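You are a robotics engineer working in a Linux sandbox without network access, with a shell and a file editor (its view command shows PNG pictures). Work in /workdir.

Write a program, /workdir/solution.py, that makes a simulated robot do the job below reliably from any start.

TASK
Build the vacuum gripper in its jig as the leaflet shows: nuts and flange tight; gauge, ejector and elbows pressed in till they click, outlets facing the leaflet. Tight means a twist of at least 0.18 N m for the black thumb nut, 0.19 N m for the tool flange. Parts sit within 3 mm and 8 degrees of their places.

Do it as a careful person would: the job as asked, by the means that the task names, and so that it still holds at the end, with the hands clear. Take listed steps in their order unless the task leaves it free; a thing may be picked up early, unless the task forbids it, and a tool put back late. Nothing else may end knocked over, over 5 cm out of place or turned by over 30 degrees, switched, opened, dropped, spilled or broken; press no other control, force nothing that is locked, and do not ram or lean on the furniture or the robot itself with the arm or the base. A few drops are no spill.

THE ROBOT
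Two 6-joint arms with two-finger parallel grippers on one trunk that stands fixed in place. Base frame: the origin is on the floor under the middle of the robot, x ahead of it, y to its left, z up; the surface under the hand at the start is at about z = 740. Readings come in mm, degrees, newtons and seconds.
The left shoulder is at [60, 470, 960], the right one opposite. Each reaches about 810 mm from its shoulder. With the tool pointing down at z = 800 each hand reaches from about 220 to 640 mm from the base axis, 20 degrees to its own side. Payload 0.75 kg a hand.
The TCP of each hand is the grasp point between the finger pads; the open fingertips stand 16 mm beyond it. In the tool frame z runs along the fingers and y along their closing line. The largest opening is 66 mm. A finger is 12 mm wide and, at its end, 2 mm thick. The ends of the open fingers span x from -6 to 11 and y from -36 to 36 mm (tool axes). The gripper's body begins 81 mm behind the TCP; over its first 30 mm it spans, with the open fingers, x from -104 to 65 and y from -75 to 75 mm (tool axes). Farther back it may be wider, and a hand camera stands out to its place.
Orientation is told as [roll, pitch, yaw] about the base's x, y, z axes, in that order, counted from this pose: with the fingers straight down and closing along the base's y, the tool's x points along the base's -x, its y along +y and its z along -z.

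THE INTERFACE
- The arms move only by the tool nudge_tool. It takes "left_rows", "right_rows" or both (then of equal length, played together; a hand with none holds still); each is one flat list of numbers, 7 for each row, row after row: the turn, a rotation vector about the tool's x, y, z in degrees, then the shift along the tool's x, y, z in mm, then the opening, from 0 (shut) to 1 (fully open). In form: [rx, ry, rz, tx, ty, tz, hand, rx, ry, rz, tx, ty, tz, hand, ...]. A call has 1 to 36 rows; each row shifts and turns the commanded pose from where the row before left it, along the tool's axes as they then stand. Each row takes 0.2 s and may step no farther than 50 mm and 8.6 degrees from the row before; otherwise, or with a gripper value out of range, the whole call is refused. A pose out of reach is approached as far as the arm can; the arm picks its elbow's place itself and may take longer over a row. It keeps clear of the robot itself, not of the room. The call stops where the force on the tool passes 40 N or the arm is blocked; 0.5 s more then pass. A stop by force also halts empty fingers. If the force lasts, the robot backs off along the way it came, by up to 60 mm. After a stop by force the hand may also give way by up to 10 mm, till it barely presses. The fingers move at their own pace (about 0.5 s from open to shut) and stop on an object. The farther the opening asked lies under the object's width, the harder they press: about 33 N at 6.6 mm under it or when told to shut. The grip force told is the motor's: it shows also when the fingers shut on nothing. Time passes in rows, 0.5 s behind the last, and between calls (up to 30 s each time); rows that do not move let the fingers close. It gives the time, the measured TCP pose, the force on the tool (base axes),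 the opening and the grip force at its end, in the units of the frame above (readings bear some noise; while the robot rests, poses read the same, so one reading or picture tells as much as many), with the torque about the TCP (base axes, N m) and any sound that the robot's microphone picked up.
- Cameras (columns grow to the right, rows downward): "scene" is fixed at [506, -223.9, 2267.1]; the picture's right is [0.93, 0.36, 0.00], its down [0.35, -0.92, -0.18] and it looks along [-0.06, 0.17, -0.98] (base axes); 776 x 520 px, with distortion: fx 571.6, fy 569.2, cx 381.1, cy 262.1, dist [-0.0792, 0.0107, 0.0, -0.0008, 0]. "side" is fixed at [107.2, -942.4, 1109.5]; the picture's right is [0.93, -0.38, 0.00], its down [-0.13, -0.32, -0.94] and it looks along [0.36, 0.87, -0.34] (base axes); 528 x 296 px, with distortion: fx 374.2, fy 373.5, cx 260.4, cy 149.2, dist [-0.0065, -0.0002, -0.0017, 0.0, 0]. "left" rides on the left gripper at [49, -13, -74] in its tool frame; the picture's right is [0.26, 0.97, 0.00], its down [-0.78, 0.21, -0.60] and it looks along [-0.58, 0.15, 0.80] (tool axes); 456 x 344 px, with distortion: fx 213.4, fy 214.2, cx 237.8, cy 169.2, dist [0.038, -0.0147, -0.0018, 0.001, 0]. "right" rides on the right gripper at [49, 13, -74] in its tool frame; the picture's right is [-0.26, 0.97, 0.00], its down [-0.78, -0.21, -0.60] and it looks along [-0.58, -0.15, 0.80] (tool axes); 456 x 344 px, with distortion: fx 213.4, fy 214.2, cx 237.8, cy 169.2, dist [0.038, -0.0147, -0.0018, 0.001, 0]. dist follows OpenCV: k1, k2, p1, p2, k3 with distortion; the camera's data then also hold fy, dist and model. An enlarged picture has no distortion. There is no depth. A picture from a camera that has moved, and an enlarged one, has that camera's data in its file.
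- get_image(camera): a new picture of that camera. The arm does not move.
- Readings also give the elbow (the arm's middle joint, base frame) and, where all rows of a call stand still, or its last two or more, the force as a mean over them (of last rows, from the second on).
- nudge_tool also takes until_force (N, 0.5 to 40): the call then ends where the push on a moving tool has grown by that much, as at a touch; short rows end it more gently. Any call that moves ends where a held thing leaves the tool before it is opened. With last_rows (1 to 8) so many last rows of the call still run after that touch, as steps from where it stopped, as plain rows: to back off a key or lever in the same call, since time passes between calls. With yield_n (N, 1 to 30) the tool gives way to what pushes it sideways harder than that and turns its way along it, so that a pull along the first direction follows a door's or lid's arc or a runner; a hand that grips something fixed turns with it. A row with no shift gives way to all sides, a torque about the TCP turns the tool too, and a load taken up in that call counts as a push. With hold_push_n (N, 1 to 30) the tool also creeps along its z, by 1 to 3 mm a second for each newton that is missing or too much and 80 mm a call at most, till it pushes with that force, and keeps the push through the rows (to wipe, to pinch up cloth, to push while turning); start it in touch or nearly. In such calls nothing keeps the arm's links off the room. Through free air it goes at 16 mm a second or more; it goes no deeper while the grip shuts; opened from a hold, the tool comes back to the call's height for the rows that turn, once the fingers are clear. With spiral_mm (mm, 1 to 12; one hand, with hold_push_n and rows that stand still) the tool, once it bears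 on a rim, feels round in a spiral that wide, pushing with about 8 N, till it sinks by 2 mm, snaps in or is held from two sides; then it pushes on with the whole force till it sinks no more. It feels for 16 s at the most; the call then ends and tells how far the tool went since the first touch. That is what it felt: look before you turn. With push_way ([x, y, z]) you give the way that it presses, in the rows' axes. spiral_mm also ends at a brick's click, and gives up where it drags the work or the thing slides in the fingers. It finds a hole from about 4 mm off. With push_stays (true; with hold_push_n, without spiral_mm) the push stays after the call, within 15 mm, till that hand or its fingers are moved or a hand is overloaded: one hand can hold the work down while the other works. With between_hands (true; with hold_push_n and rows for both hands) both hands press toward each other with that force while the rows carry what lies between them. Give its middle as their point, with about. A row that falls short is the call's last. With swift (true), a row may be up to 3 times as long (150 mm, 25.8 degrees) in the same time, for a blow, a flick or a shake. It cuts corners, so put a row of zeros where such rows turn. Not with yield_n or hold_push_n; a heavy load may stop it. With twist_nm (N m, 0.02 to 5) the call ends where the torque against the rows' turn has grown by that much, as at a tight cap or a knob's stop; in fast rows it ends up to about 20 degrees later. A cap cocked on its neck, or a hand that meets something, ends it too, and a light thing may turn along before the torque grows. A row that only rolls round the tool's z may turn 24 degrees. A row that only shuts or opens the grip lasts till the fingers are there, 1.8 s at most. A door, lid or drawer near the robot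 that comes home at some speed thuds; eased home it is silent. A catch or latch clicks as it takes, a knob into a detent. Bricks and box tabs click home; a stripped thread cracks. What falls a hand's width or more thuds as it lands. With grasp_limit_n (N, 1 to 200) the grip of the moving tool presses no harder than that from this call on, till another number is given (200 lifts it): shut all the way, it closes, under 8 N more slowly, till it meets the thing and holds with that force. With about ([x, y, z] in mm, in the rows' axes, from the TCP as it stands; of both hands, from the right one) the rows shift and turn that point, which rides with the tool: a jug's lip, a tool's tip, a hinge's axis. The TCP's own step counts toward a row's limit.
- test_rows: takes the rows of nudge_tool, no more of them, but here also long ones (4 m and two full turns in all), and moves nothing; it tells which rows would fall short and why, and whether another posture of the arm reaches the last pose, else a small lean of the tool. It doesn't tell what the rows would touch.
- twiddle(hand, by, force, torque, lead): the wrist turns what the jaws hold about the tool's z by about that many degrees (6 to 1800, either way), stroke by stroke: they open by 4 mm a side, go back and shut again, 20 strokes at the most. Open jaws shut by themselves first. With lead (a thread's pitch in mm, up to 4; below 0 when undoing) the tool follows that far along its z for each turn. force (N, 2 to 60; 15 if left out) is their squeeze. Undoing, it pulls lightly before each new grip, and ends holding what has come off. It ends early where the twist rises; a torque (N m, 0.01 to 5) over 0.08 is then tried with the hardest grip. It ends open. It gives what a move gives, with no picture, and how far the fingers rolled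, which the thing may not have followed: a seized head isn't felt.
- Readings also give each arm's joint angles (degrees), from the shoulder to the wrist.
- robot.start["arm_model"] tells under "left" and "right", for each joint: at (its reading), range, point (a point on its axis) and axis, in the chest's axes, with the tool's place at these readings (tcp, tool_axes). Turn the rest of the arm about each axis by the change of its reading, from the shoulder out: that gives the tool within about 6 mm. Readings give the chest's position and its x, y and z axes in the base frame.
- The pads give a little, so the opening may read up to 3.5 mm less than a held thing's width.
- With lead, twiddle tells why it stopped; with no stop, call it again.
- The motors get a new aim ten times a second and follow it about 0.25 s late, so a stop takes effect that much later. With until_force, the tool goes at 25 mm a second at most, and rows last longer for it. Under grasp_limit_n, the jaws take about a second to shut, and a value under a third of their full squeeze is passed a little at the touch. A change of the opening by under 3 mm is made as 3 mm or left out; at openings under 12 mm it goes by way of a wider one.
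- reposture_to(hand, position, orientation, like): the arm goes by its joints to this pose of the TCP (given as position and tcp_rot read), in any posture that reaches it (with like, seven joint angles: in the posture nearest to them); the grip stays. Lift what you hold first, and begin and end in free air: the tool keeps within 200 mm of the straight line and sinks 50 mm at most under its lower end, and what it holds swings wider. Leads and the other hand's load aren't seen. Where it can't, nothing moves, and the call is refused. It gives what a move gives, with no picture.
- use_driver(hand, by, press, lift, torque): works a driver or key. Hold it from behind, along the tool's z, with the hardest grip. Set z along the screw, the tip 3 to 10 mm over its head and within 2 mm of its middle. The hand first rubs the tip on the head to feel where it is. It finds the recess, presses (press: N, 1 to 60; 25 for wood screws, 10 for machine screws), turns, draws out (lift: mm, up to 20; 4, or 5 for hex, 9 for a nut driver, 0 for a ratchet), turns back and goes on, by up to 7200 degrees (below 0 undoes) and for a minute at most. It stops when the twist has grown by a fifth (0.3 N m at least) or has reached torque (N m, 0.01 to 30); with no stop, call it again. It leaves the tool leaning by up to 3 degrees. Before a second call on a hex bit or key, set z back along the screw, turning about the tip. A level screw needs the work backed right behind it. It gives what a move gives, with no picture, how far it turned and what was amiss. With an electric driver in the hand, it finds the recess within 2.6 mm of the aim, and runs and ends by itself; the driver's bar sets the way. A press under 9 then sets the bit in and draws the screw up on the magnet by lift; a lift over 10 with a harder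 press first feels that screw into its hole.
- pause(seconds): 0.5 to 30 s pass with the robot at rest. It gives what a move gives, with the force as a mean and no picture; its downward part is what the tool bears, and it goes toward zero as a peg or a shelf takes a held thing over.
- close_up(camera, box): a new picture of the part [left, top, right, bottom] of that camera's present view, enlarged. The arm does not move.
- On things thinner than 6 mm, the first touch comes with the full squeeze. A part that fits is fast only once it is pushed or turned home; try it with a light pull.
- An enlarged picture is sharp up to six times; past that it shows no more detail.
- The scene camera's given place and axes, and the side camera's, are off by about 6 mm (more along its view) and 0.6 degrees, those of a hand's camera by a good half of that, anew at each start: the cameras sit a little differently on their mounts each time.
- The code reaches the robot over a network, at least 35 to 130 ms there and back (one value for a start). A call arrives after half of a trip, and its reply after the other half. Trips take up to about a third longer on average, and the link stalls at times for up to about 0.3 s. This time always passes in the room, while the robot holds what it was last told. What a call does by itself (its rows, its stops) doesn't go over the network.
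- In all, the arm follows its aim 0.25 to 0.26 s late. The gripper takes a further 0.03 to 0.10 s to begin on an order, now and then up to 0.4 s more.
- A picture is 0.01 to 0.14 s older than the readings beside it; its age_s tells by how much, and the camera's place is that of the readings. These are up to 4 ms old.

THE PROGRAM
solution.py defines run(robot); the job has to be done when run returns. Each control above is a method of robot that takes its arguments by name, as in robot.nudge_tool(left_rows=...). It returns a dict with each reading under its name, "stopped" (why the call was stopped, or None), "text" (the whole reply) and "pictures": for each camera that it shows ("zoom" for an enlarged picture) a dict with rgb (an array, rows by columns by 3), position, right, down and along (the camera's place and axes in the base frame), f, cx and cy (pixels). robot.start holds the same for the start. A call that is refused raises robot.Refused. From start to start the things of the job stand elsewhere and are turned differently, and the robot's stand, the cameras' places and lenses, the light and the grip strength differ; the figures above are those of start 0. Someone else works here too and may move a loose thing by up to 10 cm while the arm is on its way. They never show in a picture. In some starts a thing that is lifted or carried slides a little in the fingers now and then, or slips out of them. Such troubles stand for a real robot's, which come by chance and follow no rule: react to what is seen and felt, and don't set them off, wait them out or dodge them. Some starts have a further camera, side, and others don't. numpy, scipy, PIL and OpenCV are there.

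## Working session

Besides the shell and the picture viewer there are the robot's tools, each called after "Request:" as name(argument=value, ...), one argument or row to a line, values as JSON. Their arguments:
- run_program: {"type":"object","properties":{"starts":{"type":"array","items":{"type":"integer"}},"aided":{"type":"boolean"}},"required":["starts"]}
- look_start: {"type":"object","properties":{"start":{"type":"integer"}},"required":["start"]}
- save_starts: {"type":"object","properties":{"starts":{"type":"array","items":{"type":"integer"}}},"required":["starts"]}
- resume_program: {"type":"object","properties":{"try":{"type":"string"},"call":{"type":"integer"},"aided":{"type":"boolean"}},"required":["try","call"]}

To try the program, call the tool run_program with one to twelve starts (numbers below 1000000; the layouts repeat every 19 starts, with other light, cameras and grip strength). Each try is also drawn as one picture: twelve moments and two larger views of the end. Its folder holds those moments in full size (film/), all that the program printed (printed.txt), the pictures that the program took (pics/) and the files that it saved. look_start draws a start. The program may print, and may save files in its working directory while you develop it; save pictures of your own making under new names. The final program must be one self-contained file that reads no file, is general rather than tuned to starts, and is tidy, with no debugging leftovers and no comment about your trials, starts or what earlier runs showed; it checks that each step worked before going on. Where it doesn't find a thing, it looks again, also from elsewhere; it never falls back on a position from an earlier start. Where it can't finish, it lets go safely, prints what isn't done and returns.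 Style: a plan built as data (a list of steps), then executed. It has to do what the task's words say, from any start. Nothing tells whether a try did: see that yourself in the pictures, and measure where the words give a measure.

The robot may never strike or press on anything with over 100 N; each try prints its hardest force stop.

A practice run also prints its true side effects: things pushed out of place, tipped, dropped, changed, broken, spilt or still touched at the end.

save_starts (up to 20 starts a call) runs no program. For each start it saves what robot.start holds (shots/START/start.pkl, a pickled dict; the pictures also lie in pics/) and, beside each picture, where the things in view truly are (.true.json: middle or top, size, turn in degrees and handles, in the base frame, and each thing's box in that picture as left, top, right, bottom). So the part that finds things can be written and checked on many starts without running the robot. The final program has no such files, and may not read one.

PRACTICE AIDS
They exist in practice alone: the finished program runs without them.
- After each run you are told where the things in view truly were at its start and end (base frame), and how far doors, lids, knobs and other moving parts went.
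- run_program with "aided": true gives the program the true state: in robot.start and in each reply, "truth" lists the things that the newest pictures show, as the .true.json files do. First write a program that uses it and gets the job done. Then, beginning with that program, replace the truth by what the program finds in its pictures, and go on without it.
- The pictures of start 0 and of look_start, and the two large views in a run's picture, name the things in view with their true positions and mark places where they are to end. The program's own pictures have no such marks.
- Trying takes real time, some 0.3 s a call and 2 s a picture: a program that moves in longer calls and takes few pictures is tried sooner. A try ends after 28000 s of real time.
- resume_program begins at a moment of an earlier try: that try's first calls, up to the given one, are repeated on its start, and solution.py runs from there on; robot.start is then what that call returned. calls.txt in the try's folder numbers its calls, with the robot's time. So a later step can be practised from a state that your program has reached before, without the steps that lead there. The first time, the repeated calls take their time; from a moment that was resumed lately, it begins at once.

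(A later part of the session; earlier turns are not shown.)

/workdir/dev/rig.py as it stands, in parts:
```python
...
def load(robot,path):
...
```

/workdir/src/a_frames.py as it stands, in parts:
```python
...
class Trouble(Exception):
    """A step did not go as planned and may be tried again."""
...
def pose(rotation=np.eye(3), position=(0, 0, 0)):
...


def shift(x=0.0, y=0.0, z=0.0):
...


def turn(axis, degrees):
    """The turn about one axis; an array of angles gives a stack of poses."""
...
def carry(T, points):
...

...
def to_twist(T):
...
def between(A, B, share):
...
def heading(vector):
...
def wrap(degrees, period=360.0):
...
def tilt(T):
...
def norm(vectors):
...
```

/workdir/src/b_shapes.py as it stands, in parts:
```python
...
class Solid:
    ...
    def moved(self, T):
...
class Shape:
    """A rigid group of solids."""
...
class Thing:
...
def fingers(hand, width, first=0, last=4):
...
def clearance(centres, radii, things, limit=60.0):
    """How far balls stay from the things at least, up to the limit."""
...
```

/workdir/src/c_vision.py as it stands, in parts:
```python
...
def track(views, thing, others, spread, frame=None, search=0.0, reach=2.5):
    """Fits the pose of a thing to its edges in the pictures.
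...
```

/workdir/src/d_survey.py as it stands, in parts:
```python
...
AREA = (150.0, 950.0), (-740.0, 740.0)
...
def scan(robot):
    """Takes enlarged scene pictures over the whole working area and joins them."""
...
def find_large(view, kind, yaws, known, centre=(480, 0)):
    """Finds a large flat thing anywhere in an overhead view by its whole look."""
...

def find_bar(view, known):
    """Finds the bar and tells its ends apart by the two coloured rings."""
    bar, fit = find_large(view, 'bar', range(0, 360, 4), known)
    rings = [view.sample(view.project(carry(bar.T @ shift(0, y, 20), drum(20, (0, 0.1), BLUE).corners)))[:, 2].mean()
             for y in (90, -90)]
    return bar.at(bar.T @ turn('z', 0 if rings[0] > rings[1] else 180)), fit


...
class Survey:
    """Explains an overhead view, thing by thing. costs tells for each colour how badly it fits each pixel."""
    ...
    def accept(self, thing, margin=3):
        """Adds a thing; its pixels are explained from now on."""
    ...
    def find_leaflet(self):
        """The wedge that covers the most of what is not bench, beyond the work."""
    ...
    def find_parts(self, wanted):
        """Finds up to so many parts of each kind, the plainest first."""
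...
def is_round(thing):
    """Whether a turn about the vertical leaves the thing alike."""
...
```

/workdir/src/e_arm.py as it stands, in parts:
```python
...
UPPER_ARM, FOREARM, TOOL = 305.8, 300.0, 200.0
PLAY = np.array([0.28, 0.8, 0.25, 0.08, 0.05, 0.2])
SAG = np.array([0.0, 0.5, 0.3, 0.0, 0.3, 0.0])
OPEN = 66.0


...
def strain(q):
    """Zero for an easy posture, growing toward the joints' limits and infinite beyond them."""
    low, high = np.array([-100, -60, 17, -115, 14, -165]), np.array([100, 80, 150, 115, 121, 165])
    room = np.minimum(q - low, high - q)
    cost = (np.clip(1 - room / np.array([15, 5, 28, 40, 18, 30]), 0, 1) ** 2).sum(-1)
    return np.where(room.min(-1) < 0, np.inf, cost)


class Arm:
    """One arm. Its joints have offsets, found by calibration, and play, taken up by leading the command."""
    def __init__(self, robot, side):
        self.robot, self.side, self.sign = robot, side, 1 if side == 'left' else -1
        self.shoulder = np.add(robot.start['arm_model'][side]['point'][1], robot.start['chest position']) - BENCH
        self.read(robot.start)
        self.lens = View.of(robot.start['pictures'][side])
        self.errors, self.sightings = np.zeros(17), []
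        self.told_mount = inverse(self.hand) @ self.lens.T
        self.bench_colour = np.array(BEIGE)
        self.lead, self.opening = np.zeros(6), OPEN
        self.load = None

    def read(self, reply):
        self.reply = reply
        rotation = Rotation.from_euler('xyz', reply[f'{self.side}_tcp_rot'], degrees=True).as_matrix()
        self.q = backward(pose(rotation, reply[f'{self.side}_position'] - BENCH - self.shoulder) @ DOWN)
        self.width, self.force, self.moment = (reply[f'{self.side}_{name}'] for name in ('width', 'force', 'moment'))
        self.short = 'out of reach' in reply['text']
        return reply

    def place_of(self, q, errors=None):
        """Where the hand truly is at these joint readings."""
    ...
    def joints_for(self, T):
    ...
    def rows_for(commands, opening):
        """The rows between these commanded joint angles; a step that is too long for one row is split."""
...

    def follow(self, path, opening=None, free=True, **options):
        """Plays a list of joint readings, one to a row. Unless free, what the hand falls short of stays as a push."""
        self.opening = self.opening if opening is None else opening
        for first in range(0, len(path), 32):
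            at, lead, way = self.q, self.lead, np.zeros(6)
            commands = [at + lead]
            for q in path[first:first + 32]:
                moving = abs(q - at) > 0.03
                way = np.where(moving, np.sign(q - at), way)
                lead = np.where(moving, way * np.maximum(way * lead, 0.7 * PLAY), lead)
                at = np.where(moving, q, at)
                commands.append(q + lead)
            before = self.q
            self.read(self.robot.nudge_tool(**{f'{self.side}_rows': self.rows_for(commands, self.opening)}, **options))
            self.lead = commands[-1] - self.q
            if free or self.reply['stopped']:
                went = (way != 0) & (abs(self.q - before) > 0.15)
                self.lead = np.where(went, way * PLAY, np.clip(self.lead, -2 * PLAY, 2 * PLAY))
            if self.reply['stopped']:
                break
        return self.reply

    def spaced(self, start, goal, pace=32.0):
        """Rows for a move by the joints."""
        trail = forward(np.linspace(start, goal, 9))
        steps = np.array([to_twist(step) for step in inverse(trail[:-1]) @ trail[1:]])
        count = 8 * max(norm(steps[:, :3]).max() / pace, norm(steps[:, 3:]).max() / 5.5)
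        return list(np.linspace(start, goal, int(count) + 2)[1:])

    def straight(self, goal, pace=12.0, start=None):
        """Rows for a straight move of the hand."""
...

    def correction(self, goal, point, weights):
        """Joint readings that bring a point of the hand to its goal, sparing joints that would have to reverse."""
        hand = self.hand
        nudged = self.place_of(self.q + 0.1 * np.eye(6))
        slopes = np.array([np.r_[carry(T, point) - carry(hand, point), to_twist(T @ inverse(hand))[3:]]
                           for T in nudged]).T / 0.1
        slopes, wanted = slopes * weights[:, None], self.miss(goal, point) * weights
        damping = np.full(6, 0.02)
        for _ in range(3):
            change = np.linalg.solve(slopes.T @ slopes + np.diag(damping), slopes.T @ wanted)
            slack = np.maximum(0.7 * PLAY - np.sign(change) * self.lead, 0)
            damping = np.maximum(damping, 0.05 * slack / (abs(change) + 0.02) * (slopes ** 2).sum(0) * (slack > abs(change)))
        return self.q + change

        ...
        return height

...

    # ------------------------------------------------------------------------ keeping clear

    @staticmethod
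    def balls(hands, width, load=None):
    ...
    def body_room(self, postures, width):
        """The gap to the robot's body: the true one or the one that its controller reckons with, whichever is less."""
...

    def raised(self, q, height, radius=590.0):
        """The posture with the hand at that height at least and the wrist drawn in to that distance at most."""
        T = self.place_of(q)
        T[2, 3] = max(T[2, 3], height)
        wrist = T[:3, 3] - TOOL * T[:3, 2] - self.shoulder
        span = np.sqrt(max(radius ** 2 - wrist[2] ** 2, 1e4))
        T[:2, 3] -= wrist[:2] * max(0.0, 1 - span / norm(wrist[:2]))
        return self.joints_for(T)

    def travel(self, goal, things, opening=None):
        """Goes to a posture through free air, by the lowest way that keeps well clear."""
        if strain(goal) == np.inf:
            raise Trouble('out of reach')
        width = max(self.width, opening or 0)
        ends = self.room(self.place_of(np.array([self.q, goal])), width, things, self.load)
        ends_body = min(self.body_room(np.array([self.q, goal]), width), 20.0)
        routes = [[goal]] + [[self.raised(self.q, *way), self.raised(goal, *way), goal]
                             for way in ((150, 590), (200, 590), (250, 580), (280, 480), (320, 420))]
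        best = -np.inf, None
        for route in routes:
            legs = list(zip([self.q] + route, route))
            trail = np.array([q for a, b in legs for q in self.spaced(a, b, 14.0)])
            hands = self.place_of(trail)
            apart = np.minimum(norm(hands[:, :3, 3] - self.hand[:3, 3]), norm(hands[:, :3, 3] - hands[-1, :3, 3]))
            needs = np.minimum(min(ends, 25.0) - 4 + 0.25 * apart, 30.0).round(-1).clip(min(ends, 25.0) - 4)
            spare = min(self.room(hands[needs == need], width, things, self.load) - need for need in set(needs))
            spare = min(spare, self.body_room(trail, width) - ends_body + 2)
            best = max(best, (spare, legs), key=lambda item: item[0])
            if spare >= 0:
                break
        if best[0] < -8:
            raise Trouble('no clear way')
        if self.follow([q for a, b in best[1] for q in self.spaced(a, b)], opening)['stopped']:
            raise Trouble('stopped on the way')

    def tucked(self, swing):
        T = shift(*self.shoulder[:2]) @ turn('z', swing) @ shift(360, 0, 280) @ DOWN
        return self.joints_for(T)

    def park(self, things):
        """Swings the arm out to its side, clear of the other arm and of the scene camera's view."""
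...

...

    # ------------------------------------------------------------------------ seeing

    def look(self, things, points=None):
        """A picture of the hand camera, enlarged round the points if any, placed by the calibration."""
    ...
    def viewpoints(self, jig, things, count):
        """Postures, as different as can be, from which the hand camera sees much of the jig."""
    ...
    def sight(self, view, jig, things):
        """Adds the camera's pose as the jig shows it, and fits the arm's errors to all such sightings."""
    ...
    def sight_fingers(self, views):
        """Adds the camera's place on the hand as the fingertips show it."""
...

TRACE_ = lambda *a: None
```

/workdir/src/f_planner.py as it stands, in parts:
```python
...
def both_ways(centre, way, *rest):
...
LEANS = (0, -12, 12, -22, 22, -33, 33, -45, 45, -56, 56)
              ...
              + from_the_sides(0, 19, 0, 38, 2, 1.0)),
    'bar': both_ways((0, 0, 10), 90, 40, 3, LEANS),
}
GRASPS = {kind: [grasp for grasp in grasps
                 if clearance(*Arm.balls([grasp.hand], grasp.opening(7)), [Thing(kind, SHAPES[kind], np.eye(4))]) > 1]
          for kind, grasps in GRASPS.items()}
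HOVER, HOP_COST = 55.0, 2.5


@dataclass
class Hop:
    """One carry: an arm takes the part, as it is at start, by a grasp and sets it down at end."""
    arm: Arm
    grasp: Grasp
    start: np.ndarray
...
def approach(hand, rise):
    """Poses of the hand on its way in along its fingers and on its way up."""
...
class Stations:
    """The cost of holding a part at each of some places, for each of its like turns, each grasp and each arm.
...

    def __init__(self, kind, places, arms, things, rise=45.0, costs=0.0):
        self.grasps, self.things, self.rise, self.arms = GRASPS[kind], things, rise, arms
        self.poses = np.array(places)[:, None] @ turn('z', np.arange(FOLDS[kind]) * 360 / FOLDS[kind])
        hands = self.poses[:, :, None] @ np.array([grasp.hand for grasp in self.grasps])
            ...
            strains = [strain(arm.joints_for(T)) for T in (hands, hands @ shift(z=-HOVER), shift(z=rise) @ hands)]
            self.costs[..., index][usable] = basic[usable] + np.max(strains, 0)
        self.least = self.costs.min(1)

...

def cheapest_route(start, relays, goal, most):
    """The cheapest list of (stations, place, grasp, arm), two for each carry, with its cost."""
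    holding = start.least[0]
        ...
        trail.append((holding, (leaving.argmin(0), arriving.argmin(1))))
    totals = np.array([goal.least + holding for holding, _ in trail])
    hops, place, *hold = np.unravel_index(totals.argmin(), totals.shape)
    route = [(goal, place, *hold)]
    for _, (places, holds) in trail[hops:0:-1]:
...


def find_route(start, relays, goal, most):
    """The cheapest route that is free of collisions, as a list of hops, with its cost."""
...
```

View /tmp/lay.png

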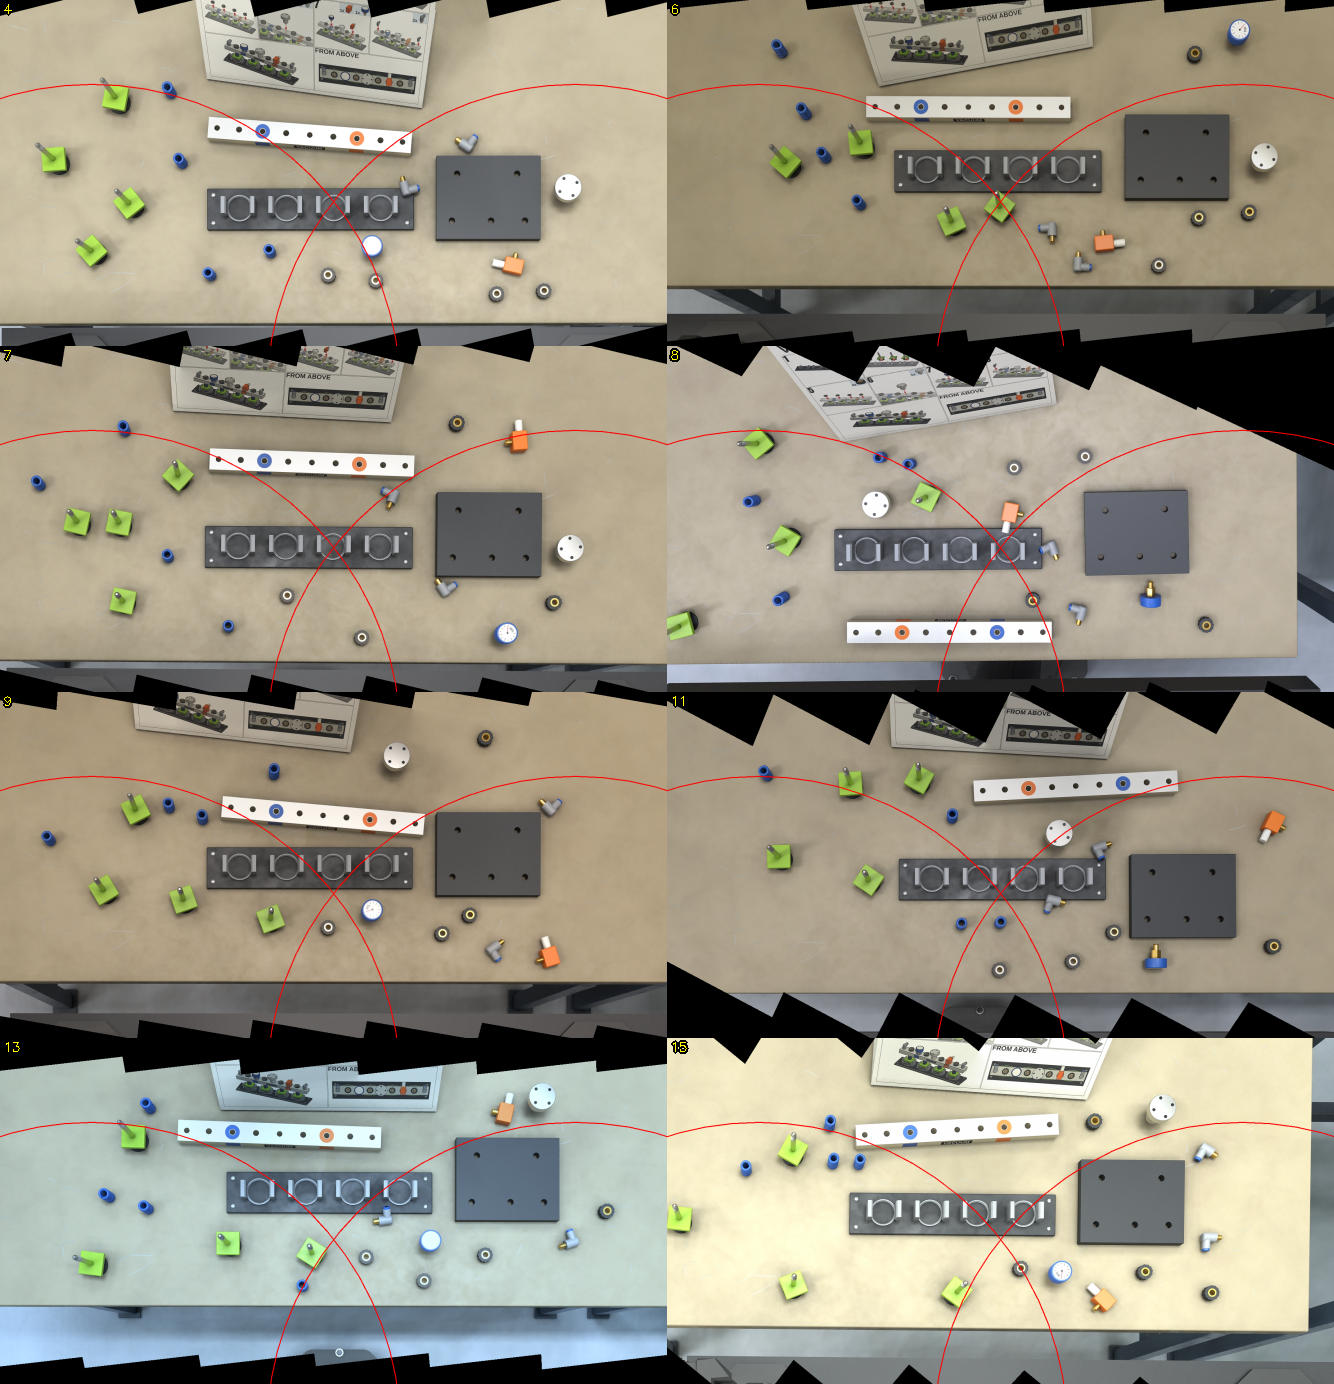

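```bash
cd /workdir; python3 - <<'E'
import re
p='src/e_arm.py';s=open(p).read()
s=s.replace('''SAG = np.array([0.0, 0.5, 0.3, 0.0, 0.3, 0.0])
''','''SAG = np.array([0.0, 0.5, 0.3, 0.0, 0.3, 0.0])
STIFFNESS = np.array([43.0, 265.0, 227.0, 10.4, 37.0, 10.4])  # N m for each radian
''')
s=s.replace('''        self.lead, self.opening = np.zeros(6), OPEN
        self.load = None
''','''        self.lead, self.excess, self.opening = np.zeros(6), np.zeros(6), OPEN
        self.load, self.mishaps = None, []
''')
s=s.replace('''        self.short = 'out of reach' in reply['text']
        return reply
''','''        self.clicked = any('snap' in line or 'click' in line for line in reply['text'].splitlines() if 'heard' in line)
''')
a=s.index('    def follow(');b=s.index('    def spaced(')
s=s[:a]+'''    def send(self, commands, **options):
        self.read(self.robot.nudge_tool(**{f'{self.side}_rows': self.rows_for(commands, self.opening)}, **options))
        self.lead = commands[-1] - self.q

    def follow(self, path, opening=None, **options):
        """Plays a list of joint readings, one to a row; tells whether it was stopped.

        What the joints fall short of, beyond their play, adds up in excess.
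        """
        self.opening = self.opening if opening is None else opening
        for first in range(0, len(path), 32):
            before, at, lead, way = self.q, self.q, self.lead, np.zeros(6)
            commands = [at + lead]
            for q in path[first:first + 32]:
                moving = abs(q - at) > 0.03
                way = np.where(moving, np.sign(q - at), way)
                lead = np.where(moving, way * np.maximum(way * lead, 0.7 * PLAY), lead)
                at = np.where(moving, q, at)
                commands.append(q + lead)
            self.send(commands, **options)
            went = (way != 0) & (abs(self.q - before) > 0.15)
            lead = np.where(went, way * PLAY, np.clip(self.lead, -2 * PLAY, 2 * PLAY))
            self.lead, self.excess = lead, self.excess + self.lead - lead
            if self.reply['stopped']:
                self.excess = np.zeros(6)
                return True
        return False

    def move(self, path, opening=None):
        """Follows a path through free air."""
        stopped = self.follow(path, opening)
        self.excess = np.zeros(6)
        if stopped:
            raise Trouble('the hand met something')

    def relax(self):
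        """Takes back the push that has built up against something."""
        self.send(np.linspace(self.q + self.lead + self.excess, self.q, 4))
        self.lead, self.excess = np.zeros(6), np.zeros(6)

    def grip(self, opening):
        self.follow([self.q], opening)

'''+s[b:]
a=s.index('    def correction(');b=s.index('    # ------------------------------------------------------------------------ keeping clear')
s=s[:a]+'''    def slopes(self, point):
        """How a point of the hand shifts, and the hand turns, for each degree of each joint."""
        return np.array([self.miss(T, point) for T in self.place_of(self.q + 0.1 * np.eye(6))]).T / 0.1

    def correction(self, goal, point, weights):
        """Joint readings that bring a point of the hand to its goal, sparing joints that would have to reverse."""
        slopes, wanted = self.slopes(point) * weights[:, None], self.miss(goal, point) * weights
        damping = np.full(6, 0.02)
        for _ in range(3):
            change = np.linalg.solve(slopes.T @ slopes + np.diag(damping), slopes.T @ wanted)
            slack = np.maximum(0.7 * PLAY - np.sign(change) * self.lead, 0)
            damping = np.maximum(damping, 0.05 * slack / (abs(change) + 0.02) * (slopes ** 2).sum(0) * (slack > abs(change)))
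        return self.q + change

    def settle(self, goal, point=TIP, across=0.8, along=1.5, angle=1.2, tries=5):
        """Corrects until the point is within these bounds of its goal; tells whether it got there."""
        weights = 1 / np.array([across, across, along, angle, angle, angle])
        for attempt in range(tries + 1):
            miss = self.miss(goal, point) * weights
            if max(norm(miss[:2]), abs(miss[2]), norm(miss[3:])) < 1:
                return True
            if attempt < tries:
                self.follow(self.spaced(self.q, self.q + 0.8 * (self.correction(goal, point, weights) - self.q), 12.0))
        return False

    def lower(self, goal, point, pace=1.5, patience=7.0):
        """Lowers a point of the hand step by step, steering it over its goal, till it is there or sinks no more.

        Gives the height that is left.
        """
        weights, idle = 1 / np.array([0.5, 0.5, 1.0, 1.5, 1.5, 1.5]), 0.0
        height = lowest = -self.miss(goal, point)[2]
        while height > 0.4 and idle < (patience if self.force[2] < 9 else 3):
            step = min(pace, height + 0.5)
            aim = shift(z=height - step) @ between(shift(z=-height) @ self.hand, goal, 0.7)
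            if self.follow(self.spaced(self.q, self.correction(aim, point, weights), 12.0)):
                break
            height = -self.miss(goal, point)[2]
            lowest, idle = (height, 0.0) if height < lowest - 0.7 else (lowest, idle + step)
        return height

    def press(self, point, most=31.0, step=2.0):
        """Pushes a point of the hand straight down, harder and harder; tells whether something clicked."""
        start, weights = self.hand, 1 / np.array([0.5, 0.5, 1.0, 1.5, 1.5, 1.5])
        self.lead, self.excess = self.lead + self.excess, np.zeros(6)
        for _ in range(int(1.6 * most / step)):
            slopes, miss = self.slopes(point), self.miss(start, point) * [1, 1, 0, 1, 1, 1]
            harder = -np.degrees(np.degrees(slopes[2]) * step / 1000 / STIFFNESS)
            back = np.linalg.lstsq(slopes * weights[:, None], miss * weights, rcond=1e-3)[0]
            self.send([self.q + self.lead, self.q + self.lead + harder + back])
            if self.reply['stopped']:
                self.lead = np.zeros(6)
            if self.clicked or self.reply['stopped'] or self.force[2] > most or norm(miss[:2]) > 5:
                break
        clicked = self.clicked
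        self.relax()
        return clicked or self.clicked

'''+s[b:]
a=s.index('    def raised(');b=s.index('    # ------------------------------------------------------------------------ seeing')
s=s[:a]+'''    def raised(self, q, height, radius=590.0):
        """The posture with hand and load that high at least and the wrist drawn in to that distance at most."""
        T = self.place_of(q)
        T[2, 3] += max(0.0, height - self.balls([T], OPEN, self.load)[0][:, 2].min())
        wrist = T[:3, 3] - TOOL * T[:3, 2] - self.shoulder
        span = np.sqrt(max(radius ** 2 - wrist[2] ** 2, 1e4))
        T[:2, 3] -= wrist[:2] * max(0.0, 1 - span / norm(wrist[:2]))
        return self.joints_for(T).clip(*JOINT_RANGE)

    def travel(self, goal, things, opening=None):
        """Goes to a posture through free air, by the lowest way that keeps well clear."""
        if strain(goal) == np.inf:
            raise Trouble('out of reach')
        width, ends = max(self.width, opening or 0), np.array([self.q, goal])
        ends_room, ends_body = self.room(self.place_of(ends), width, things, self.load, 25.0), self.body_room(ends, width)
        routes = [[self.raised(self.q, *way), self.raised(goal, *way), goal]
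                  for way in ((110, 590), (160, 590), (210, 580), (160, 480), (240, 480), (280, 420))]
        if norm(self.place_of(goal)[:3, 3] - self.hand[:3, 3]) < 90:
            routes.insert(0, [goal])
        best = -np.inf, None
        for route in routes:
            legs = [(a, b) for a, b in zip([self.q] + route, route) if abs(a - b).max() > 0.05] or [(goal, goal)]
            trail = np.array([q for a, b in legs for q in self.spaced(a, b, 14.0)])
            hands = self.place_of(trail)
            apart = np.minimum(norm(hands[:, :3, 3] - self.hand[:3, 3]), norm(hands[:, :3, 3] - hands[-1, :3, 3]))
            needs = np.minimum(ends_room - 4 + 0.25 * apart, 30.0).round(-1).clip(ends_room - 4)
            spare = min(self.room(hands[needs == need], width, things, self.load) - need for need in set(needs))
            spare = min(spare, self.body_room(trail, width) - min(ends_body, 20.0) + 2)
            best = max(best, (spare, legs), key=lambda item: item[0])
            if spare >= 0:
                break
        if best[0] < -8:
            raise Trouble('no clear way')
        self.move([q for a, b in best[1] for q in self.spaced(a, b)], opening)

    def tucked(self, swing):
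        return self.joints_for(shift(*self.shoulder[:2]) @ turn('z', swing) @ shift(360, 0, 280) @ DOWN)

    def park(self):
        """Swings the arm out to its side, clear of the other arm and of the scene camera's view."""
        if self.sign * self.q[0] < 80:
            way = [self.q, self.raised(self.q, 170), self.tucked(self.q[0]), self.tucked(88 * self.sign)]
            self.move([q for a, b in zip(way, way[1:]) for q in self.spaced(a, b, 38.0)])

    def wake(self):
        if self.sign * self.q[0] > 40:
            self.move(self.spaced(self.q, self.tucked(10 * self.sign), 42.0))

'''+s[b:]
s=s.replace('''    low, high = np.array([-100, -60, 17, -115, 14, -165]), np.array([100, 80, 150, 115, 121, 165])
    room = np.minimum(q - low, high - q)
''','''    room = np.minimum(q - JOINT_RANGE[0], JOINT_RANGE[1] - q)
''')
s=s.replace('''PLAY = np''','''JOINT_RANGE = np.array([[-100, -60, 17, -115, 14, -165], [100, 80, 150, 115, 121, 165]])
PLAY = np''',1)
s=s.replace('''

TRACE_ = lambda *a: None
''','''
''')
open(p,'w').write(s)

p='src/d_survey.py';s=open(p).read()
s=re.sub(r" *LOG_\(.*\n","",s).replace("best\n\n\n\ndef find_bar","best\n\n\ndef find_bar")
open(p,'w').write(s.rstrip()+'\n\n')

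p='src/f_planner.py';s=open(p).read()
s=s.replace('''    'bar': both_ways((0, 0, 10), 90, 40, 3, LEANS),
}
GRASPS = {kind: [grasp for grasp in grasps
                 if clearance(*Arm.balls([grasp.hand], grasp.opening(7)), [Thing(kind, SHAPES[kind], np.eye(4))]) > 1]
          for kind, grasps in GRASPS.items()}
''','''    'bar': both_ways((0, 0, 10), 90, 40, 3, LEANS),
}


def feasible(kind, grasps):
    """The grasps in which the open gripper is clear of the part itself."""
    part = Thing(kind, SHAPES[kind], np.eye(4))
    return [grasp for grasp in grasps if clearance(*Arm.balls([grasp.hand], grasp.opening(7)), [part]) > 1]


GRASPS = {kind: feasible(kind, grasps) for kind, grasps in GRASPS.items()}
END_GRASPS = feasible('bar', [grasp for y in (-160, -112, 112, 160) for grasp in both_ways((0, y, 11), 90, 40, 3, LEANS)])
''')
s=s.replace('''    def __init__(self, kind, places, arms, things, rise=45.0, costs=0.0):
        self.grasps, self.things, self.rise, self.arms = GRASPS[kind], things, rise, arms
''','''    def __init__(self, kind, places, arms, things, rise=45.0, costs=0.0, grasps=None):
        self.grasps, self.things, self.rise, self.arms = grasps or GRASPS[kind], things, rise, arms
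''')
s=s.replace('''            self.costs[..., index][usable] = basic[usable] + np.max(strains, 0)
''','''            tried = sum((norm(hands[:, :3, 3] - T[:3, 3]) < 40) & ((hands * T)[:, :3, :3].sum((1, 2)) > 2.85) for T in arm.mishaps)
            self.costs[..., index][usable] = basic[usable] + np.max(strains, 0) + tried
''')
s=s.replace('def cheapest_route(start, relays, goal, most):','def cheapest_route(start, relays, goal, fewest, most):')
s=s.replace('''    totals = np.array([goal.least + holding for holding, _ in trail])
''','''    totals = np.array([goal.least + holding for holding, _ in trail])
    totals[:fewest - 1] = np.inf
''')
s=s.replace('def find_route(start, relays, goal, most):','def find_route(start, goal, relays=None, fewest=1):')
s=s.replace('cheapest_route(start, relays, goal, most)\n        if','cheapest_route(start, relays, goal, fewest, 4 if relays else 1)\n        if')
open(p,'w').write(s.rstrip()+'\n\n')
E
cat > src/g_cell.py <<'E'
# ---------------------------------------------------------------------------- the plan

@dataclass(frozen=True)
class Step:
    """What to do with which kind of part, and where along the jig."""
    action: str
    kind: str = ''
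    y: float = 0.0

    def __str__(self):
        return f'{self.action} the {self.kind} at {self.y:+.0f} mm' if self.kind else self.action.replace('_', ' ')


@dataclass(frozen=True)
class Seat:
    """The height of a part's place, and how far over that the part enters it and is let go."""
    height: float
    entry: float
    loose: float = 0.0


SEATS = {'plunger': Seat(8, 27), 'spring': Seat(36, 69, 15), 'bar': Seat(68, 37), 'nut': Seat(88, 17, 9),
         'flange': Seat(76, 12, 5), 'gauge': Seat(76, 12, 1), 'ejector': Seat(76, 12, 1), 'elbow': Seat(76, 12, 1)}
PITCH = {'nut': 1.5, 'flange': 1.25}
INNER_FIRST = (-45, 45, -135, 135)
PLAN = [
    Step('make_room'),
    *(Step('place', 'plunger', y) for y in INNER_FIRST),
    *(Step('place', 'spring', y) for y in INNER_FIRST),
    Step('place', 'bar'),
    *(Step(action, 'nut', y) for y in INNER_FIRST for action in ('place', 'tighten')),
    Step('place', 'flange'), Step('tighten', 'flange'),
    *(Step(action, kind, y) for kind, y in (('gauge', 90), ('ejector', -90), ('elbow', 177), ('elbow', -177))
      for action in ('place', 'press')),
]
PLACINGS = [step for step in PLAN if step.action == 'place']


# ---------------------------------------------------------------------------- knowing the bench

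class Cell:
    """The two arms and what is known about the things on the bench."""

    def __init__(self, robot):
        self.robot = robot
        self.arms = [Arm(robot, 'left'), Arm(robot, 'right')]
        self.jig, self.near_edge = None, AREA[0][0]
        self.things, self.placed = [], {}

    def besides(self, *things):
        return [thing for thing in self.things if thing not in things]

    def loose(self, *kinds):
        return [thing for thing in self.besides(*self.placed.values()) if thing.kind in (kinds or COUNTS)]

    def goal(self, step):
        return self.jig.T @ shift(0, step.y, SEATS[step.kind].height)

    def foreseen(self, steps):
        """The parts of these steps, in their places."""
        return [self.placed.get(step) or Thing(step.kind, SHAPES[step.kind], self.goal(step)) for step in steps]

    def use(self, arm):
        """Gets this arm ready and the others out of the way."""
        for other in self.arms:
            if other is not arm:
                other.park()
        if arm:
            arm.wake()

    def survey(self):
        """Maps the bench with the scene camera."""
        self.use(None)
        view = scan(self.robot)
        survey = Survey(view)
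        self.jig = self.jig or find_large(view, 'jig', (-3, 0, 3), [])[0]
        for thing in (self.jig, *self.placed.values()):
            survey.accept(thing, 7)
        survey.accept(find_large(view, 'holder', range(-12, 13, 4), survey.things)[0], 7)
        wanted = {kind: sum(step.kind == kind and step not in self.placed for step in PLACINGS) for kind in COUNTS}
        if wanted.pop('bar'):
            survey.accept(find_bar(view, survey.things)[0], 7)
        survey.accept(survey.find_leaflet(), 15)
        survey.find_parts(wanted)
        self.things, self.near_edge = survey.things, survey.near_edge

    def calibrate(self, arm):
        self.use(arm)
        views = []
        for q in arm.viewpoints(self.jig, self.things, 10):
            arm.travel(q, self.things, OPEN)
            views.append(arm.look(self.scenery(arm)))
            arm.sight(views[-1], self.jig, self.besides(self.jig))
        arm.sight_fingers(views)

    def scenery(self, arm, *without):
        held = [arm.load.at(arm.hand @ arm.load.T)] if arm.load else []
        return [*self.besides(*without), *held, fingers(arm.hand, arm.width)]

    def measure(self, arm, part, search):
        """Measures a part at rest with the hand camera. It may be propped up on something."""
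        margins = np.array([-search, search])[:, None, None] * [1, 1, 0]
        view, others = arm.look(self.scenery(arm), carry(part.T, part.shape.corners) + margins), self.scenery(arm, part)
        yaw = 0.01 if is_round(part) else 8
        fit = track([view], part, others, (search / 2, search / 2, 0.7, 0.4, 0.4, yaw), search=search)
        if fit.share < 0.75:
            propped = track([view], part.at(fit.T), others, (5, 5, 4, 10, 10, yaw), reach=4)
            fit = propped if propped.share > fit.share + 0.12 else fit
        if fit.share < 0.45:
            raise Trouble(f'the {part.kind} is not where it was')
        part.T = fit.T

    def inspect(self, arm, grasp):
        """Measures the part in the fingers."""
        if abs(arm.width + 1.4 - grasp.width) > 4.5:
            raise Trouble(f'the {arm.load.kind} is not held as planned')
        part = arm.load.at(arm.hand @ arm.load.T)
        view = arm.look(self.scenery(arm), carry(part.T, part.shape.corners))
        others, frame = [*self.things, fingers(arm.hand, arm.width)], arm.hand @ shift(*TIP)
        fit = track([view], part, others, (1.2, 0.5, 1.0, 1.0, 1.5, 1.0), frame)
        if fit.share < 0.7:
            slid = track([view], part, others, (5, 0.7, 5, 3, 10, 3), frame, search=10, reach=4)
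            fit = slid if slid.share > fit.share + 0.1 else fit
        if fit.share < 0.4:
            raise Trouble(f'the {part.kind} has moved in the fingers')
        arm.load.T = inverse(arm.hand) @ fit.T

    def locate(self, arm, goal):
        """A place in the jig or on the bar as this arm sees it from here, which takes out what its calibration left."""
        placed = list(self.placed.values())
        hosts = placed[8:] if len(placed) > 8 else [self.jig, *placed[:4]]
        work = Thing('work', Shape(*(solid.moved(thing.T) for thing in hosts for solid in thing.shape.solids)), np.eye(4))
        view = arm.look(self.scenery(arm))
        fit = track([view], work, self.scenery(arm, *hosts), (2.5, 2.5, 1.5, 0.5, 0.5, 0.5), shift(*goal[:3, 3]), reach=4)
        return fit.T @ goal if fit.share > 0.45 else goal

    def confirm(self, arm, part, goal):
        """Looks whether a part sits at its goal; gives how far it is over it."""
        goal = self.locate(arm, goal)
        seen = part.at(goal)
        view = arm.look(self.scenery(arm), carry(goal, part.shape.corners))
        fit = track([view], seen, self.scenery(arm, part), (1, 1, 3, 1.5, 1.5, 0.01 if is_round(seen) else 5), goal, reach=3)
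        off = to_twist(inverse(goal) @ fit.T)
        if fit.share < 0.45 or norm(off[:3]) > 3 or norm(off[3:]) > 7:
            raise Trouble(f'the {part.kind} does not sit in its place')
        return off[2]

E
cat > src/h_routes.py <<'E'
# ---------------------------------------------------------------------------- finding ways for the parts

class Router(Cell):
    """Plans how each part gets to its place."""

    def bench_at(self, step, part):
        """The things, besides the part, that will stand on the bench when its step comes."""
        index = PLACINGS.index(step)
        gone = {earlier.kind for earlier in PLACINGS[:index]} - {step.kind}
        return [thing for thing in self.besides(part, *self.placed.values()) if thing.kind not in gone] + self.foreseen(PLACINGS[:index])

    def relays(self, part, step, things):
        """The places where a part can be set down for a new grip."""
        kind, shape = part.kind, part.shape
        usual = RESTS[kind][:2 if kind in ('ejector', 'elbow') else 1]
        upended = all(abs(part.T[2, :3] @ rest[2, :3] - 1) > 0.15 for rest in usual)
        rests = [(rest, 1.0 if kind in ('flange', 'gauge') else 0.0) for rest in usual]
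        rests += [(RESTS[kind][1], 2.0)] if upended and kind in ('nut', 'flange', 'gauge') else []
        obstacles = things + self.foreseen(other for other in PLACINGS if other not in self.placed)
        reach = np.array([20.0 if kind == 'bar' else norm(carry(usual[0], shape.corners)[:, :2]).max()])
        spots = [np.array([x, y, 0.0]) for x in range(230, 620, 32) for y in range(-450, 451, 45) if x > self.near_edge + 55]
        gaps = [clearance(spot[None] + 6 * UP, reach, obstacles, 70.0) for spot in spots]
        places = [(shift(*spot) @ turn('z', yaw) @ rest, cost + (1 - gap / 70) ** 2 + norm(spot - self.jig.T[:3, 3]) / 2000)
                  for spot, gap in zip(spots, gaps) if gap > 25 for rest, cost in rests
                  for yaw in range(0, 360 // FOLDS[kind] if rest[2, 2] > 0.9 else 360, 30)]
        fits = lambda T, others, gap: clearance(carry(T, shape.skin), np.zeros(len(shape.skin)), others, gap + 1) > gap
        if kind == 'bar':
            places = [(T, cost) for T, cost in places if fits(T, things, 15) and carry(T, shape.corners)[:, 0].min() > self.near_edge]
        if kind in ('ejector', 'elbow') and Step('place', 'bar') in self.placed:
            turned = [self.goal(step) @ shift(z=SEATS[kind].loose) @ turn('z', yaw) for yaw in range(20, 360, 20)]
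            places += [(T, 1.0) for T in turned if fits(T, [thing for thing in things if thing.kind != 'bar'], 6)]
        return Stations(kind, [T for T, _ in places], self.arms, things, costs=[cost for _, cost in places]) if places else None

    def route(self, parts, step, around=None, fewest=1):
        """The cheapest way for one of these parts to the step's place: its cost, the part and the hops."""
        seat, starts, options = SEATS[step.kind], [], []
        for part in parts:
            start = Stations(part.kind, [part.T], self.arms, self.besides(part) if around is None else around)
            goal = Stations(part.kind, [shift(z=seat.loose) @ self.goal(step)], self.arms, self.bench_at(step, part),
                            seat.entry + 25 - seat.loose)
            starts.append((part, start, goal))
            hops, cost = find_route(start, goal) if fewest == 1 else ([], np.inf)
            options.append((cost, part, hops))
        if min(cost for cost, _, _ in options) > HOP_COST + 0.3:
            for part, start, goal in starts:
                relays = self.relays(part, step, list({*self.besides(part), *self.bench_at(step, part)}))
                hops, cost = find_route(start, goal, relays, fewest)
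                options.append((cost, part, hops))
        return min(options, key=lambda option: option[0])

    def slide(self, bar, step, bound):
        """A pull along its length after which the bar gets to its place for less than bound, if there is one."""
        others, skin, best = self.besides(bar), bar.shape.skin, None
        start = Stations('bar', [bar.T], self.arms, others, grasps=END_GRASPS)
        for way in (-1, 1):
            for distance in range(50, 351, 50):
                end = bar.T @ shift(y=way * distance)
                if clearance(carry(end, skin), np.zeros(len(skin)), others, 10) < 4 or abs(end[1, 3]) > 470:
                    break
                hops, cost = find_route(start, Stations('bar', [end], self.arms, others, grasps=END_GRASPS))
                cost += HOP_COST + distance / 400
                if cost < bound:
                    cost += self.route([bar.at(end)], step, others)[0]
                    bound, best = min((bound, best), (cost, hops[0]), key=lambda option: option[0])
        return best

E
cat > src/i_builder.py <<'E'
# ---------------------------------------------------------------------------- handling the parts

PROBES = [(0.0, 0.0)] * 2 + [radius * turn('z', angle)[:2, 0] for radius, angles in
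                             ((1.6, (0, 180, 90, 270)), (2.6, (45, 225, 135, 315))) for angle in angles]


class Builder(Router):
    """Carries out the steps of the plan."""

    def __init__(self, robot):
        super().__init__(robot)
        self.attempt = None

    def opening_for(self, hands, grasp, part):
        """The widest opening for a grasp that keeps the fingers clear of everything else."""
        gaps = {spare: clearance(*Arm.balls(hands, grasp.opening(spare)), self.besides(part), 8.0) for spare in (14, 10, 7)}
        return grasp.opening(max(gaps, key=lambda spare: min(gaps[spare], spare / 2)))

    def reach_for(self, arm, part, grasp, search):
        """Measures a part from over it and shuts the fingers on it."""
        self.use(arm)
        self.attempt = arm, part.T @ grasp.hand
        opening = self.opening_for(approach(part.T @ grasp.hand, 45), grasp, part)
        arm.travel(arm.joints_for(part.T @ grasp.hand @ shift(z=-HOVER)), self.things, opening)
        self.measure(arm, part, search)
        goal = part.T @ grasp.hand
        near = shift(z=8) @ goal @ shift(z=-8)
        arm.move(arm.straight(near))
        arm.settle(near, along=3)
        arm.move(arm.straight(shift(z=5) @ goal, 6))
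        arm.lower(goal, TIP, 2.5)
        arm.settle(goal, across=1.2, tries=3)
        if norm(arm.miss(goal, TIP)[:3]) > 4:
            raise Trouble(f'the fingers did not get round the {part.kind}')
        arm.grip(0)
        held = inverse(arm.hand) @ part.T
        arm.load = part.at(shift(y=-(held @ grasp.hand)[1, 3]) @ held)
        self.things.remove(part)

    def let_go(self, arm, grasp, T):
        """Opens the fingers and backs off from the held part, which is left at T."""
        part, arm.load = arm.load.at(T), None
        self.things.append(part)
        arm.relax()
        arm.grip(self.opening_for(approach(arm.hand, 15), grasp, part))
        arm.move(arm.straight(arm.hand @ shift(z=-HOVER)))
        return part

    def bring(self, arm, grasp, goal, height):
        """Carries the held part to that height over its goal and measures it again in the fingers."""
        self.attempt = arm, goal @ inverse(arm.load.T)
        arm.travel(arm.joints_for(shift(z=height + 14) @ goal @ inverse(arm.load.T)), self.things)
        self.inspect(arm, grasp)
        over = shift(z=height) @ goal @ inverse(arm.load.T)
        arm.move(arm.straight(over))
        arm.settle(over, arm.load.T[:3, 3], across=1.2, along=3)

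    def set_down(self, arm, grasp, place):
        self.bring(arm, grasp, place, 10)
        arm.lower(shift(z=-5) @ place @ inverse(arm.load.T), arm.load.T[:3, 3], 2.0, 5.0)
        return self.let_go(arm, grasp, place)

    def insert(self, arm, grasp, place):
        """Lowers the held part to where it sits loosely in its place. If it lands on the rim, it tries round about."""
        kind = arm.load.kind
        rim = SEATS[kind].entry - SEATS[kind].loose
        self.bring(arm, grasp, place, rim + 9)
        for attempt, offset in enumerate(PROBES):
            if attempt:
                self.inspect(arm, grasp)
            if attempt < 2:
                seen = self.locate(arm, place)
            hand, point = shift(*offset) @ seen @ inverse(arm.load.T), arm.load.T[:3, 3]
            arm.settle(shift(z=rim + 4) @ hand, point, across=0.7, along=2.5)
            beyond = 0.0 if kind == 'spring' else 3.0
            if arm.lower(shift(z=-beyond) @ hand, point, 1.5 if rim < 15 else 2.5) - beyond < 3:
                return self.let_go(arm, grasp, place)
            arm.relax()
            arm.move(arm.straight(shift(z=rim + 9 + arm.miss(hand, point)[2]) @ arm.hand, 6))
        raise Trouble(f'the {kind} does not go in')

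    def transfer(self, part, hop):
        """Takes a part one hop further."""
        arm, part.T = hop.arm, hop.start
        self.reach_for(arm, part, hop.grasp, 16)
        arm.move(arm.straight(shift(z=40) @ arm.hand))
        self.inspect(arm, hop.grasp)
        return (self.insert if hop.last or hop.end[2, 3] > 60 else self.set_down)(arm, hop.grasp, hop.end)

    def pull(self, bar, hop):
        """Slides the bar along the bench by one end."""
        arm = hop.arm
        self.reach_for(arm, bar, hop.grasp, 16)
        way = shift(*(hop.end - hop.start)[:3, 3])
        arm.move(arm.straight(shift(z=4) @ arm.hand))
        arm.move(arm.straight(way @ arm.hand))
        arm.lower(shift(z=-6) @ way @ bar.T @ hop.grasp.hand, TIP, 2.0, 5.0)
        self.let_go(arm, hop.grasp, way @ bar.T)

    def move_aside(self, part):
        """Takes a part to a free place from which it gets to its own; tells whether that could be done."""
        step = [step for step in PLACINGS if step.kind == part.kind][-1]
        hops = self.route([part], step, fewest=2)[2]
        if hops:
            self.transfer(part, hops[0])
        return bool(hops)

    # ------------------------------------------------------------------------ the actions of the plan

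    def make_room(self, _):
        """Moves away the parts that lie on the jig or would be hard to take once the work stands in it."""
        for part in self.loose():
            step = [step for step in PLACINGS if step.kind == part.kind][-1]
            gap = clearance(carry(part.T, part.shape.skin), np.zeros(len(part.shape.skin)), [self.jig], 90.0)
            if part.kind in ('plunger', 'bar') or gap >= 90:
                continue
            if gap < 2 or self.route([part], step, self.bench_at(step, part))[0] > self.route([part], step, fewest=2)[0] + 0.5:
                self.move_aside(part)

    def place(self, step):
        for _ in range(6):
            parts = self.loose(step.kind)
            if not parts:
                raise Trouble(f'no {step.kind} was found')
            cost, part, hops = self.route(parts, step)
            pull = self.slide(part, step, cost) if step.kind == 'bar' and cost > HOP_COST + 1 else None
            if pull:
                self.pull(part, pull)
            elif not hops:
                neighbours = sorted(self.loose(), key=lambda other: min(norm(other.middle - one.middle) for one in parts))
                if not any(self.move_aside(other) for other in neighbours[:len(parts) + 2] if other not in parts):
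                    raise Trouble(f'no hand can take the {step.kind} to its place')
            else:
                part = self.transfer(part, hops[0])
                if hops[0].last:
                    part.T = shift(z=-SEATS['spring'].loose) @ part.T if step.kind == 'spring' else part.T
                    self.confirm(hops[0].arm, part, part.T)
                    self.placed[step] = part
                    return
        raise Trouble(f'the {step.kind} was handed on too often')

    def press(self, step):
        key = Step('place', step.kind, step.y)
        part, goal = self.placed[key], self.goal(step)
        holds = Stations(step.kind, [part.T], self.arms, self.besides(part))
        hops = find_route(holds, holds)[0]
        if not hops:
            raise Trouble(f'no hand can get at the {step.kind}')
        arm, grasp, part.T = hops[0].arm, hops[0].grasp, hops[0].start
        self.reach_for(arm, part, grasp, 5)
        try:
            self.inspect(arm, grasp)
            held, point = arm.hand @ arm.load.T, arm.load.T[:3, 3]
            facing = pose((hops[0].start if is_round(part) else goal)[:3, :3], held[:3, 3])
            arm.settle(facing @ inverse(arm.load.T), point, across=1.5, along=3, angle=1.5, tries=3)
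            clicked = arm.press(point)
        finally:
            self.placed[key] = self.let_go(arm, grasp, goal)
        if not clicked:
            raise Trouble(f'the {step.kind} did not click')
        self.confirm(arm, self.placed[key], goal)

    def stroke(self, arm, grasp, part):
        """The yaws, from first to last, of the longest clockwise stroke that an arm can give a part in a grasp."""
        yaws = np.arange(-360, 361, 5.0)
        hands = shift(*part.T[:3, 3]) @ turn('z', yaws) @ grasp.hand
        postures = arm.joints_for(shift(z=8) @ hands)
        good = (strain(postures) < 1.0) & (strain(arm.joints_for(shift(z=-10) @ hands)) < 1.0)
        things = [thing for thing in self.things if norm(thing.T[:2, 3] - part.T[:2, 3]) > 10 and thing.kind != 'bar']
        for k in np.flatnonzero(good):
            good[k] = arm.room(hands[k:k + 1], grasp.opening(12), things, limit=5.0) > 2
        best, first = (0, 0), 0
        for k in range(len(yaws)):
            if not good[k]:
                first = k + 1
            elif k and abs(postures[k] - postures[k - 1]).max() > 25:
                first = k
            best = max(best, (k - first, first))
        return yaws[best[1] + best[0]], yaws[best[1]]

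    def tighten(self, step):
        part, options = self.placed[Step('place', step.kind, step.y)], []
        for arm, grasp in itertools.product(self.arms, GRASPS[step.kind]):
            lean = 180 - tilt(grasp.hand)
            first, last = self.stroke(arm, grasp, part) if lean < 46 else (0, 0)
            for yaw in sorted(np.arange(last, first, 10), key=lambda yaw: abs(yaw - (first + last) / 2)):
                hover = shift(*part.T[:3, 3]) @ turn('z', yaw) @ grasp.hand @ shift(z=-HOVER)
                if strain(arm.joints_for(hover)) < 2 and first - last >= 30:
                    options.append((min(first - last, 200) - 2 * lean + 40 * (lean < 1), arm, grasp, hover, (first, last)))
                    break
        if not options:
            raise Trouble(f'no hand can turn the {step.kind}')
        _, arm, grasp, hover, yaws = max(options, key=lambda option: option[0])
        self.use(arm)
        arm.travel(arm.joints_for(hover), self.things, grasp.opening(12))
        seat = self.locate(arm, self.goal(step))
        Screwing(arm, grasp, seat, part.T[2, 3] - self.goal(step)[2, 3], PITCH[step.kind]).run(*yaws)
        part.T = self.goal(step)
        arm.travel(arm.joints_for(hover), self.things)
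        if self.confirm(arm, part, part.T) > 2:
            raise Trouble(f'the {step.kind} is not home')


class Screwing:
    """Turns a part, which stands rise over its seat, home and tight, stroke by stroke."""

    def __init__(self, arm, grasp, seat, rise, pitch):
        self.arm, self.grasp, self.seat, self.rise, self.pitch = arm, grasp, seat, rise, pitch
        self.centre = carry(inverse(grasp.hand), [0, 0, carry(grasp.hand, TIP)[2]])

    def hand_at(self, yaw, lift=0.0):
        return shift(*self.seat[:3, 3] + (self.rise + lift) * UP) @ turn('z', yaw) @ self.grasp.hand

    def yaw(self, near):
        return near + wrap(heading((self.arm.hand @ inverse(self.grasp.hand))[:, 0]) - near)

    def twist(self):
        axis = self.arm.hand[:3, 2]
        return axis @ self.arm.moment / axis[2]

    def swing(self, start, end, lift=0.0, **options):
        """Turns the hand about the part's axis: by its last joint alone if it is upright. Tells whether it was stopped."""
        arm, upright = self.arm, self.grasp.hand[2, 2] < -0.999
        shares = np.linspace(0, 1, int(abs(end - start) / (7.5 if upright else 5.0)) + 2)[1:]
        if upright:
            return arm.follow([arm.q + [0, 0, 0, 0, 0, (start - end) * share] for share in shares], **options)
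        hands = [self.hand_at(start + (end - start) * share, lift * min(4 * share, 1)) for share in shares]
        return arm.follow(list(arm.joints_for(np.array(hands))), **options)

    def run(self, first, last):
        arm, opening, turned = self.arm, self.grasp.opening(12), 0.0
        yaw = self.yaw((first + last) / 2)
        arm.move(arm.straight(self.hand_at(yaw, 12)))
        arm.settle(self.hand_at(yaw, 9), self.centre, across=1.5, along=3)
        limit = 360 * self.rise / self.pitch + 900
        while turned < limit:
            self.swing(yaw, first, 5)
            arm.excess = np.zeros(6)
            arm.lower(self.hand_at(first, 0.5), self.centre, 3.0)
            arm.settle(self.hand_at(first), self.centre, across=1.0, along=1.7, angle=2.0)
            arm.grip(0)
            if abs(arm.width + 1.4 - self.grasp.width) > 4.5:
                raise Trouble('the fingers missed what they were to turn')
            yaw = start = self.yaw(first)
            while yaw > last + 6:
                stopped = self.swing(yaw, last, twist_nm=0.12)
                yaw = self.yaw((yaw + last) / 2)
                for _ in range(8 if stopped else 0):
                    self.swing(yaw, yaw - 3)
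                    yaw = self.yaw(yaw)
                    if self.twist() > 0.4:
                        arm.grip(opening)
                        return arm.move(arm.straight(arm.hand @ shift(z=-30)))
            turned += start - yaw
            self.rise = max(self.rise - (start - yaw) * self.pitch / 360, 0)
            arm.grip(opening)
        raise Trouble('it does not get tight')

E
cat > src/j_run.py <<'E'
# ---------------------------------------------------------------------------- the job

def recover(builder):
    for arm in builder.arms:
        if builder.attempt and builder.attempt[0] is arm:
            arm.mishaps.append(builder.attempt[1])
            arm.excess = np.zeros(6)
            if arm.load and arm.width > 3:
                arm.lower(shift(z=-150) @ arm.hand, TIP, 3.0)
                arm.relax()
            arm.load = None
            arm.grip(min(arm.width + 14, OPEN))
    builder.survey()


def run(robot):
    builder = Builder(robot)
    builder.survey()
    for arm in builder.arms:
        builder.calibrate(arm)
    for step in PLAN:
        getattr(builder, step.action)(step)
    builder.use(None)
E
grep -n "def view\|def sight\|opening" src/f_planner.py | head
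```

```text
10:    def opening(self, spare):
52:    return [grasp for grasp in grasps if clearance(*Arm.balls([grasp.hand], grasp.opening(7)), [part]) > 1]
106:        hands, opening = approach(T @ self.grasps[grasp].hand, self.rise), self.grasps[grasp].opening(7)
107:        centres, radii = Arm.balls(hands, opening)
109:        gaps = np.array([min(gap, 4 + arm.body_room(arm.joints_for(hands), opening)) for arm in self.arms])
```

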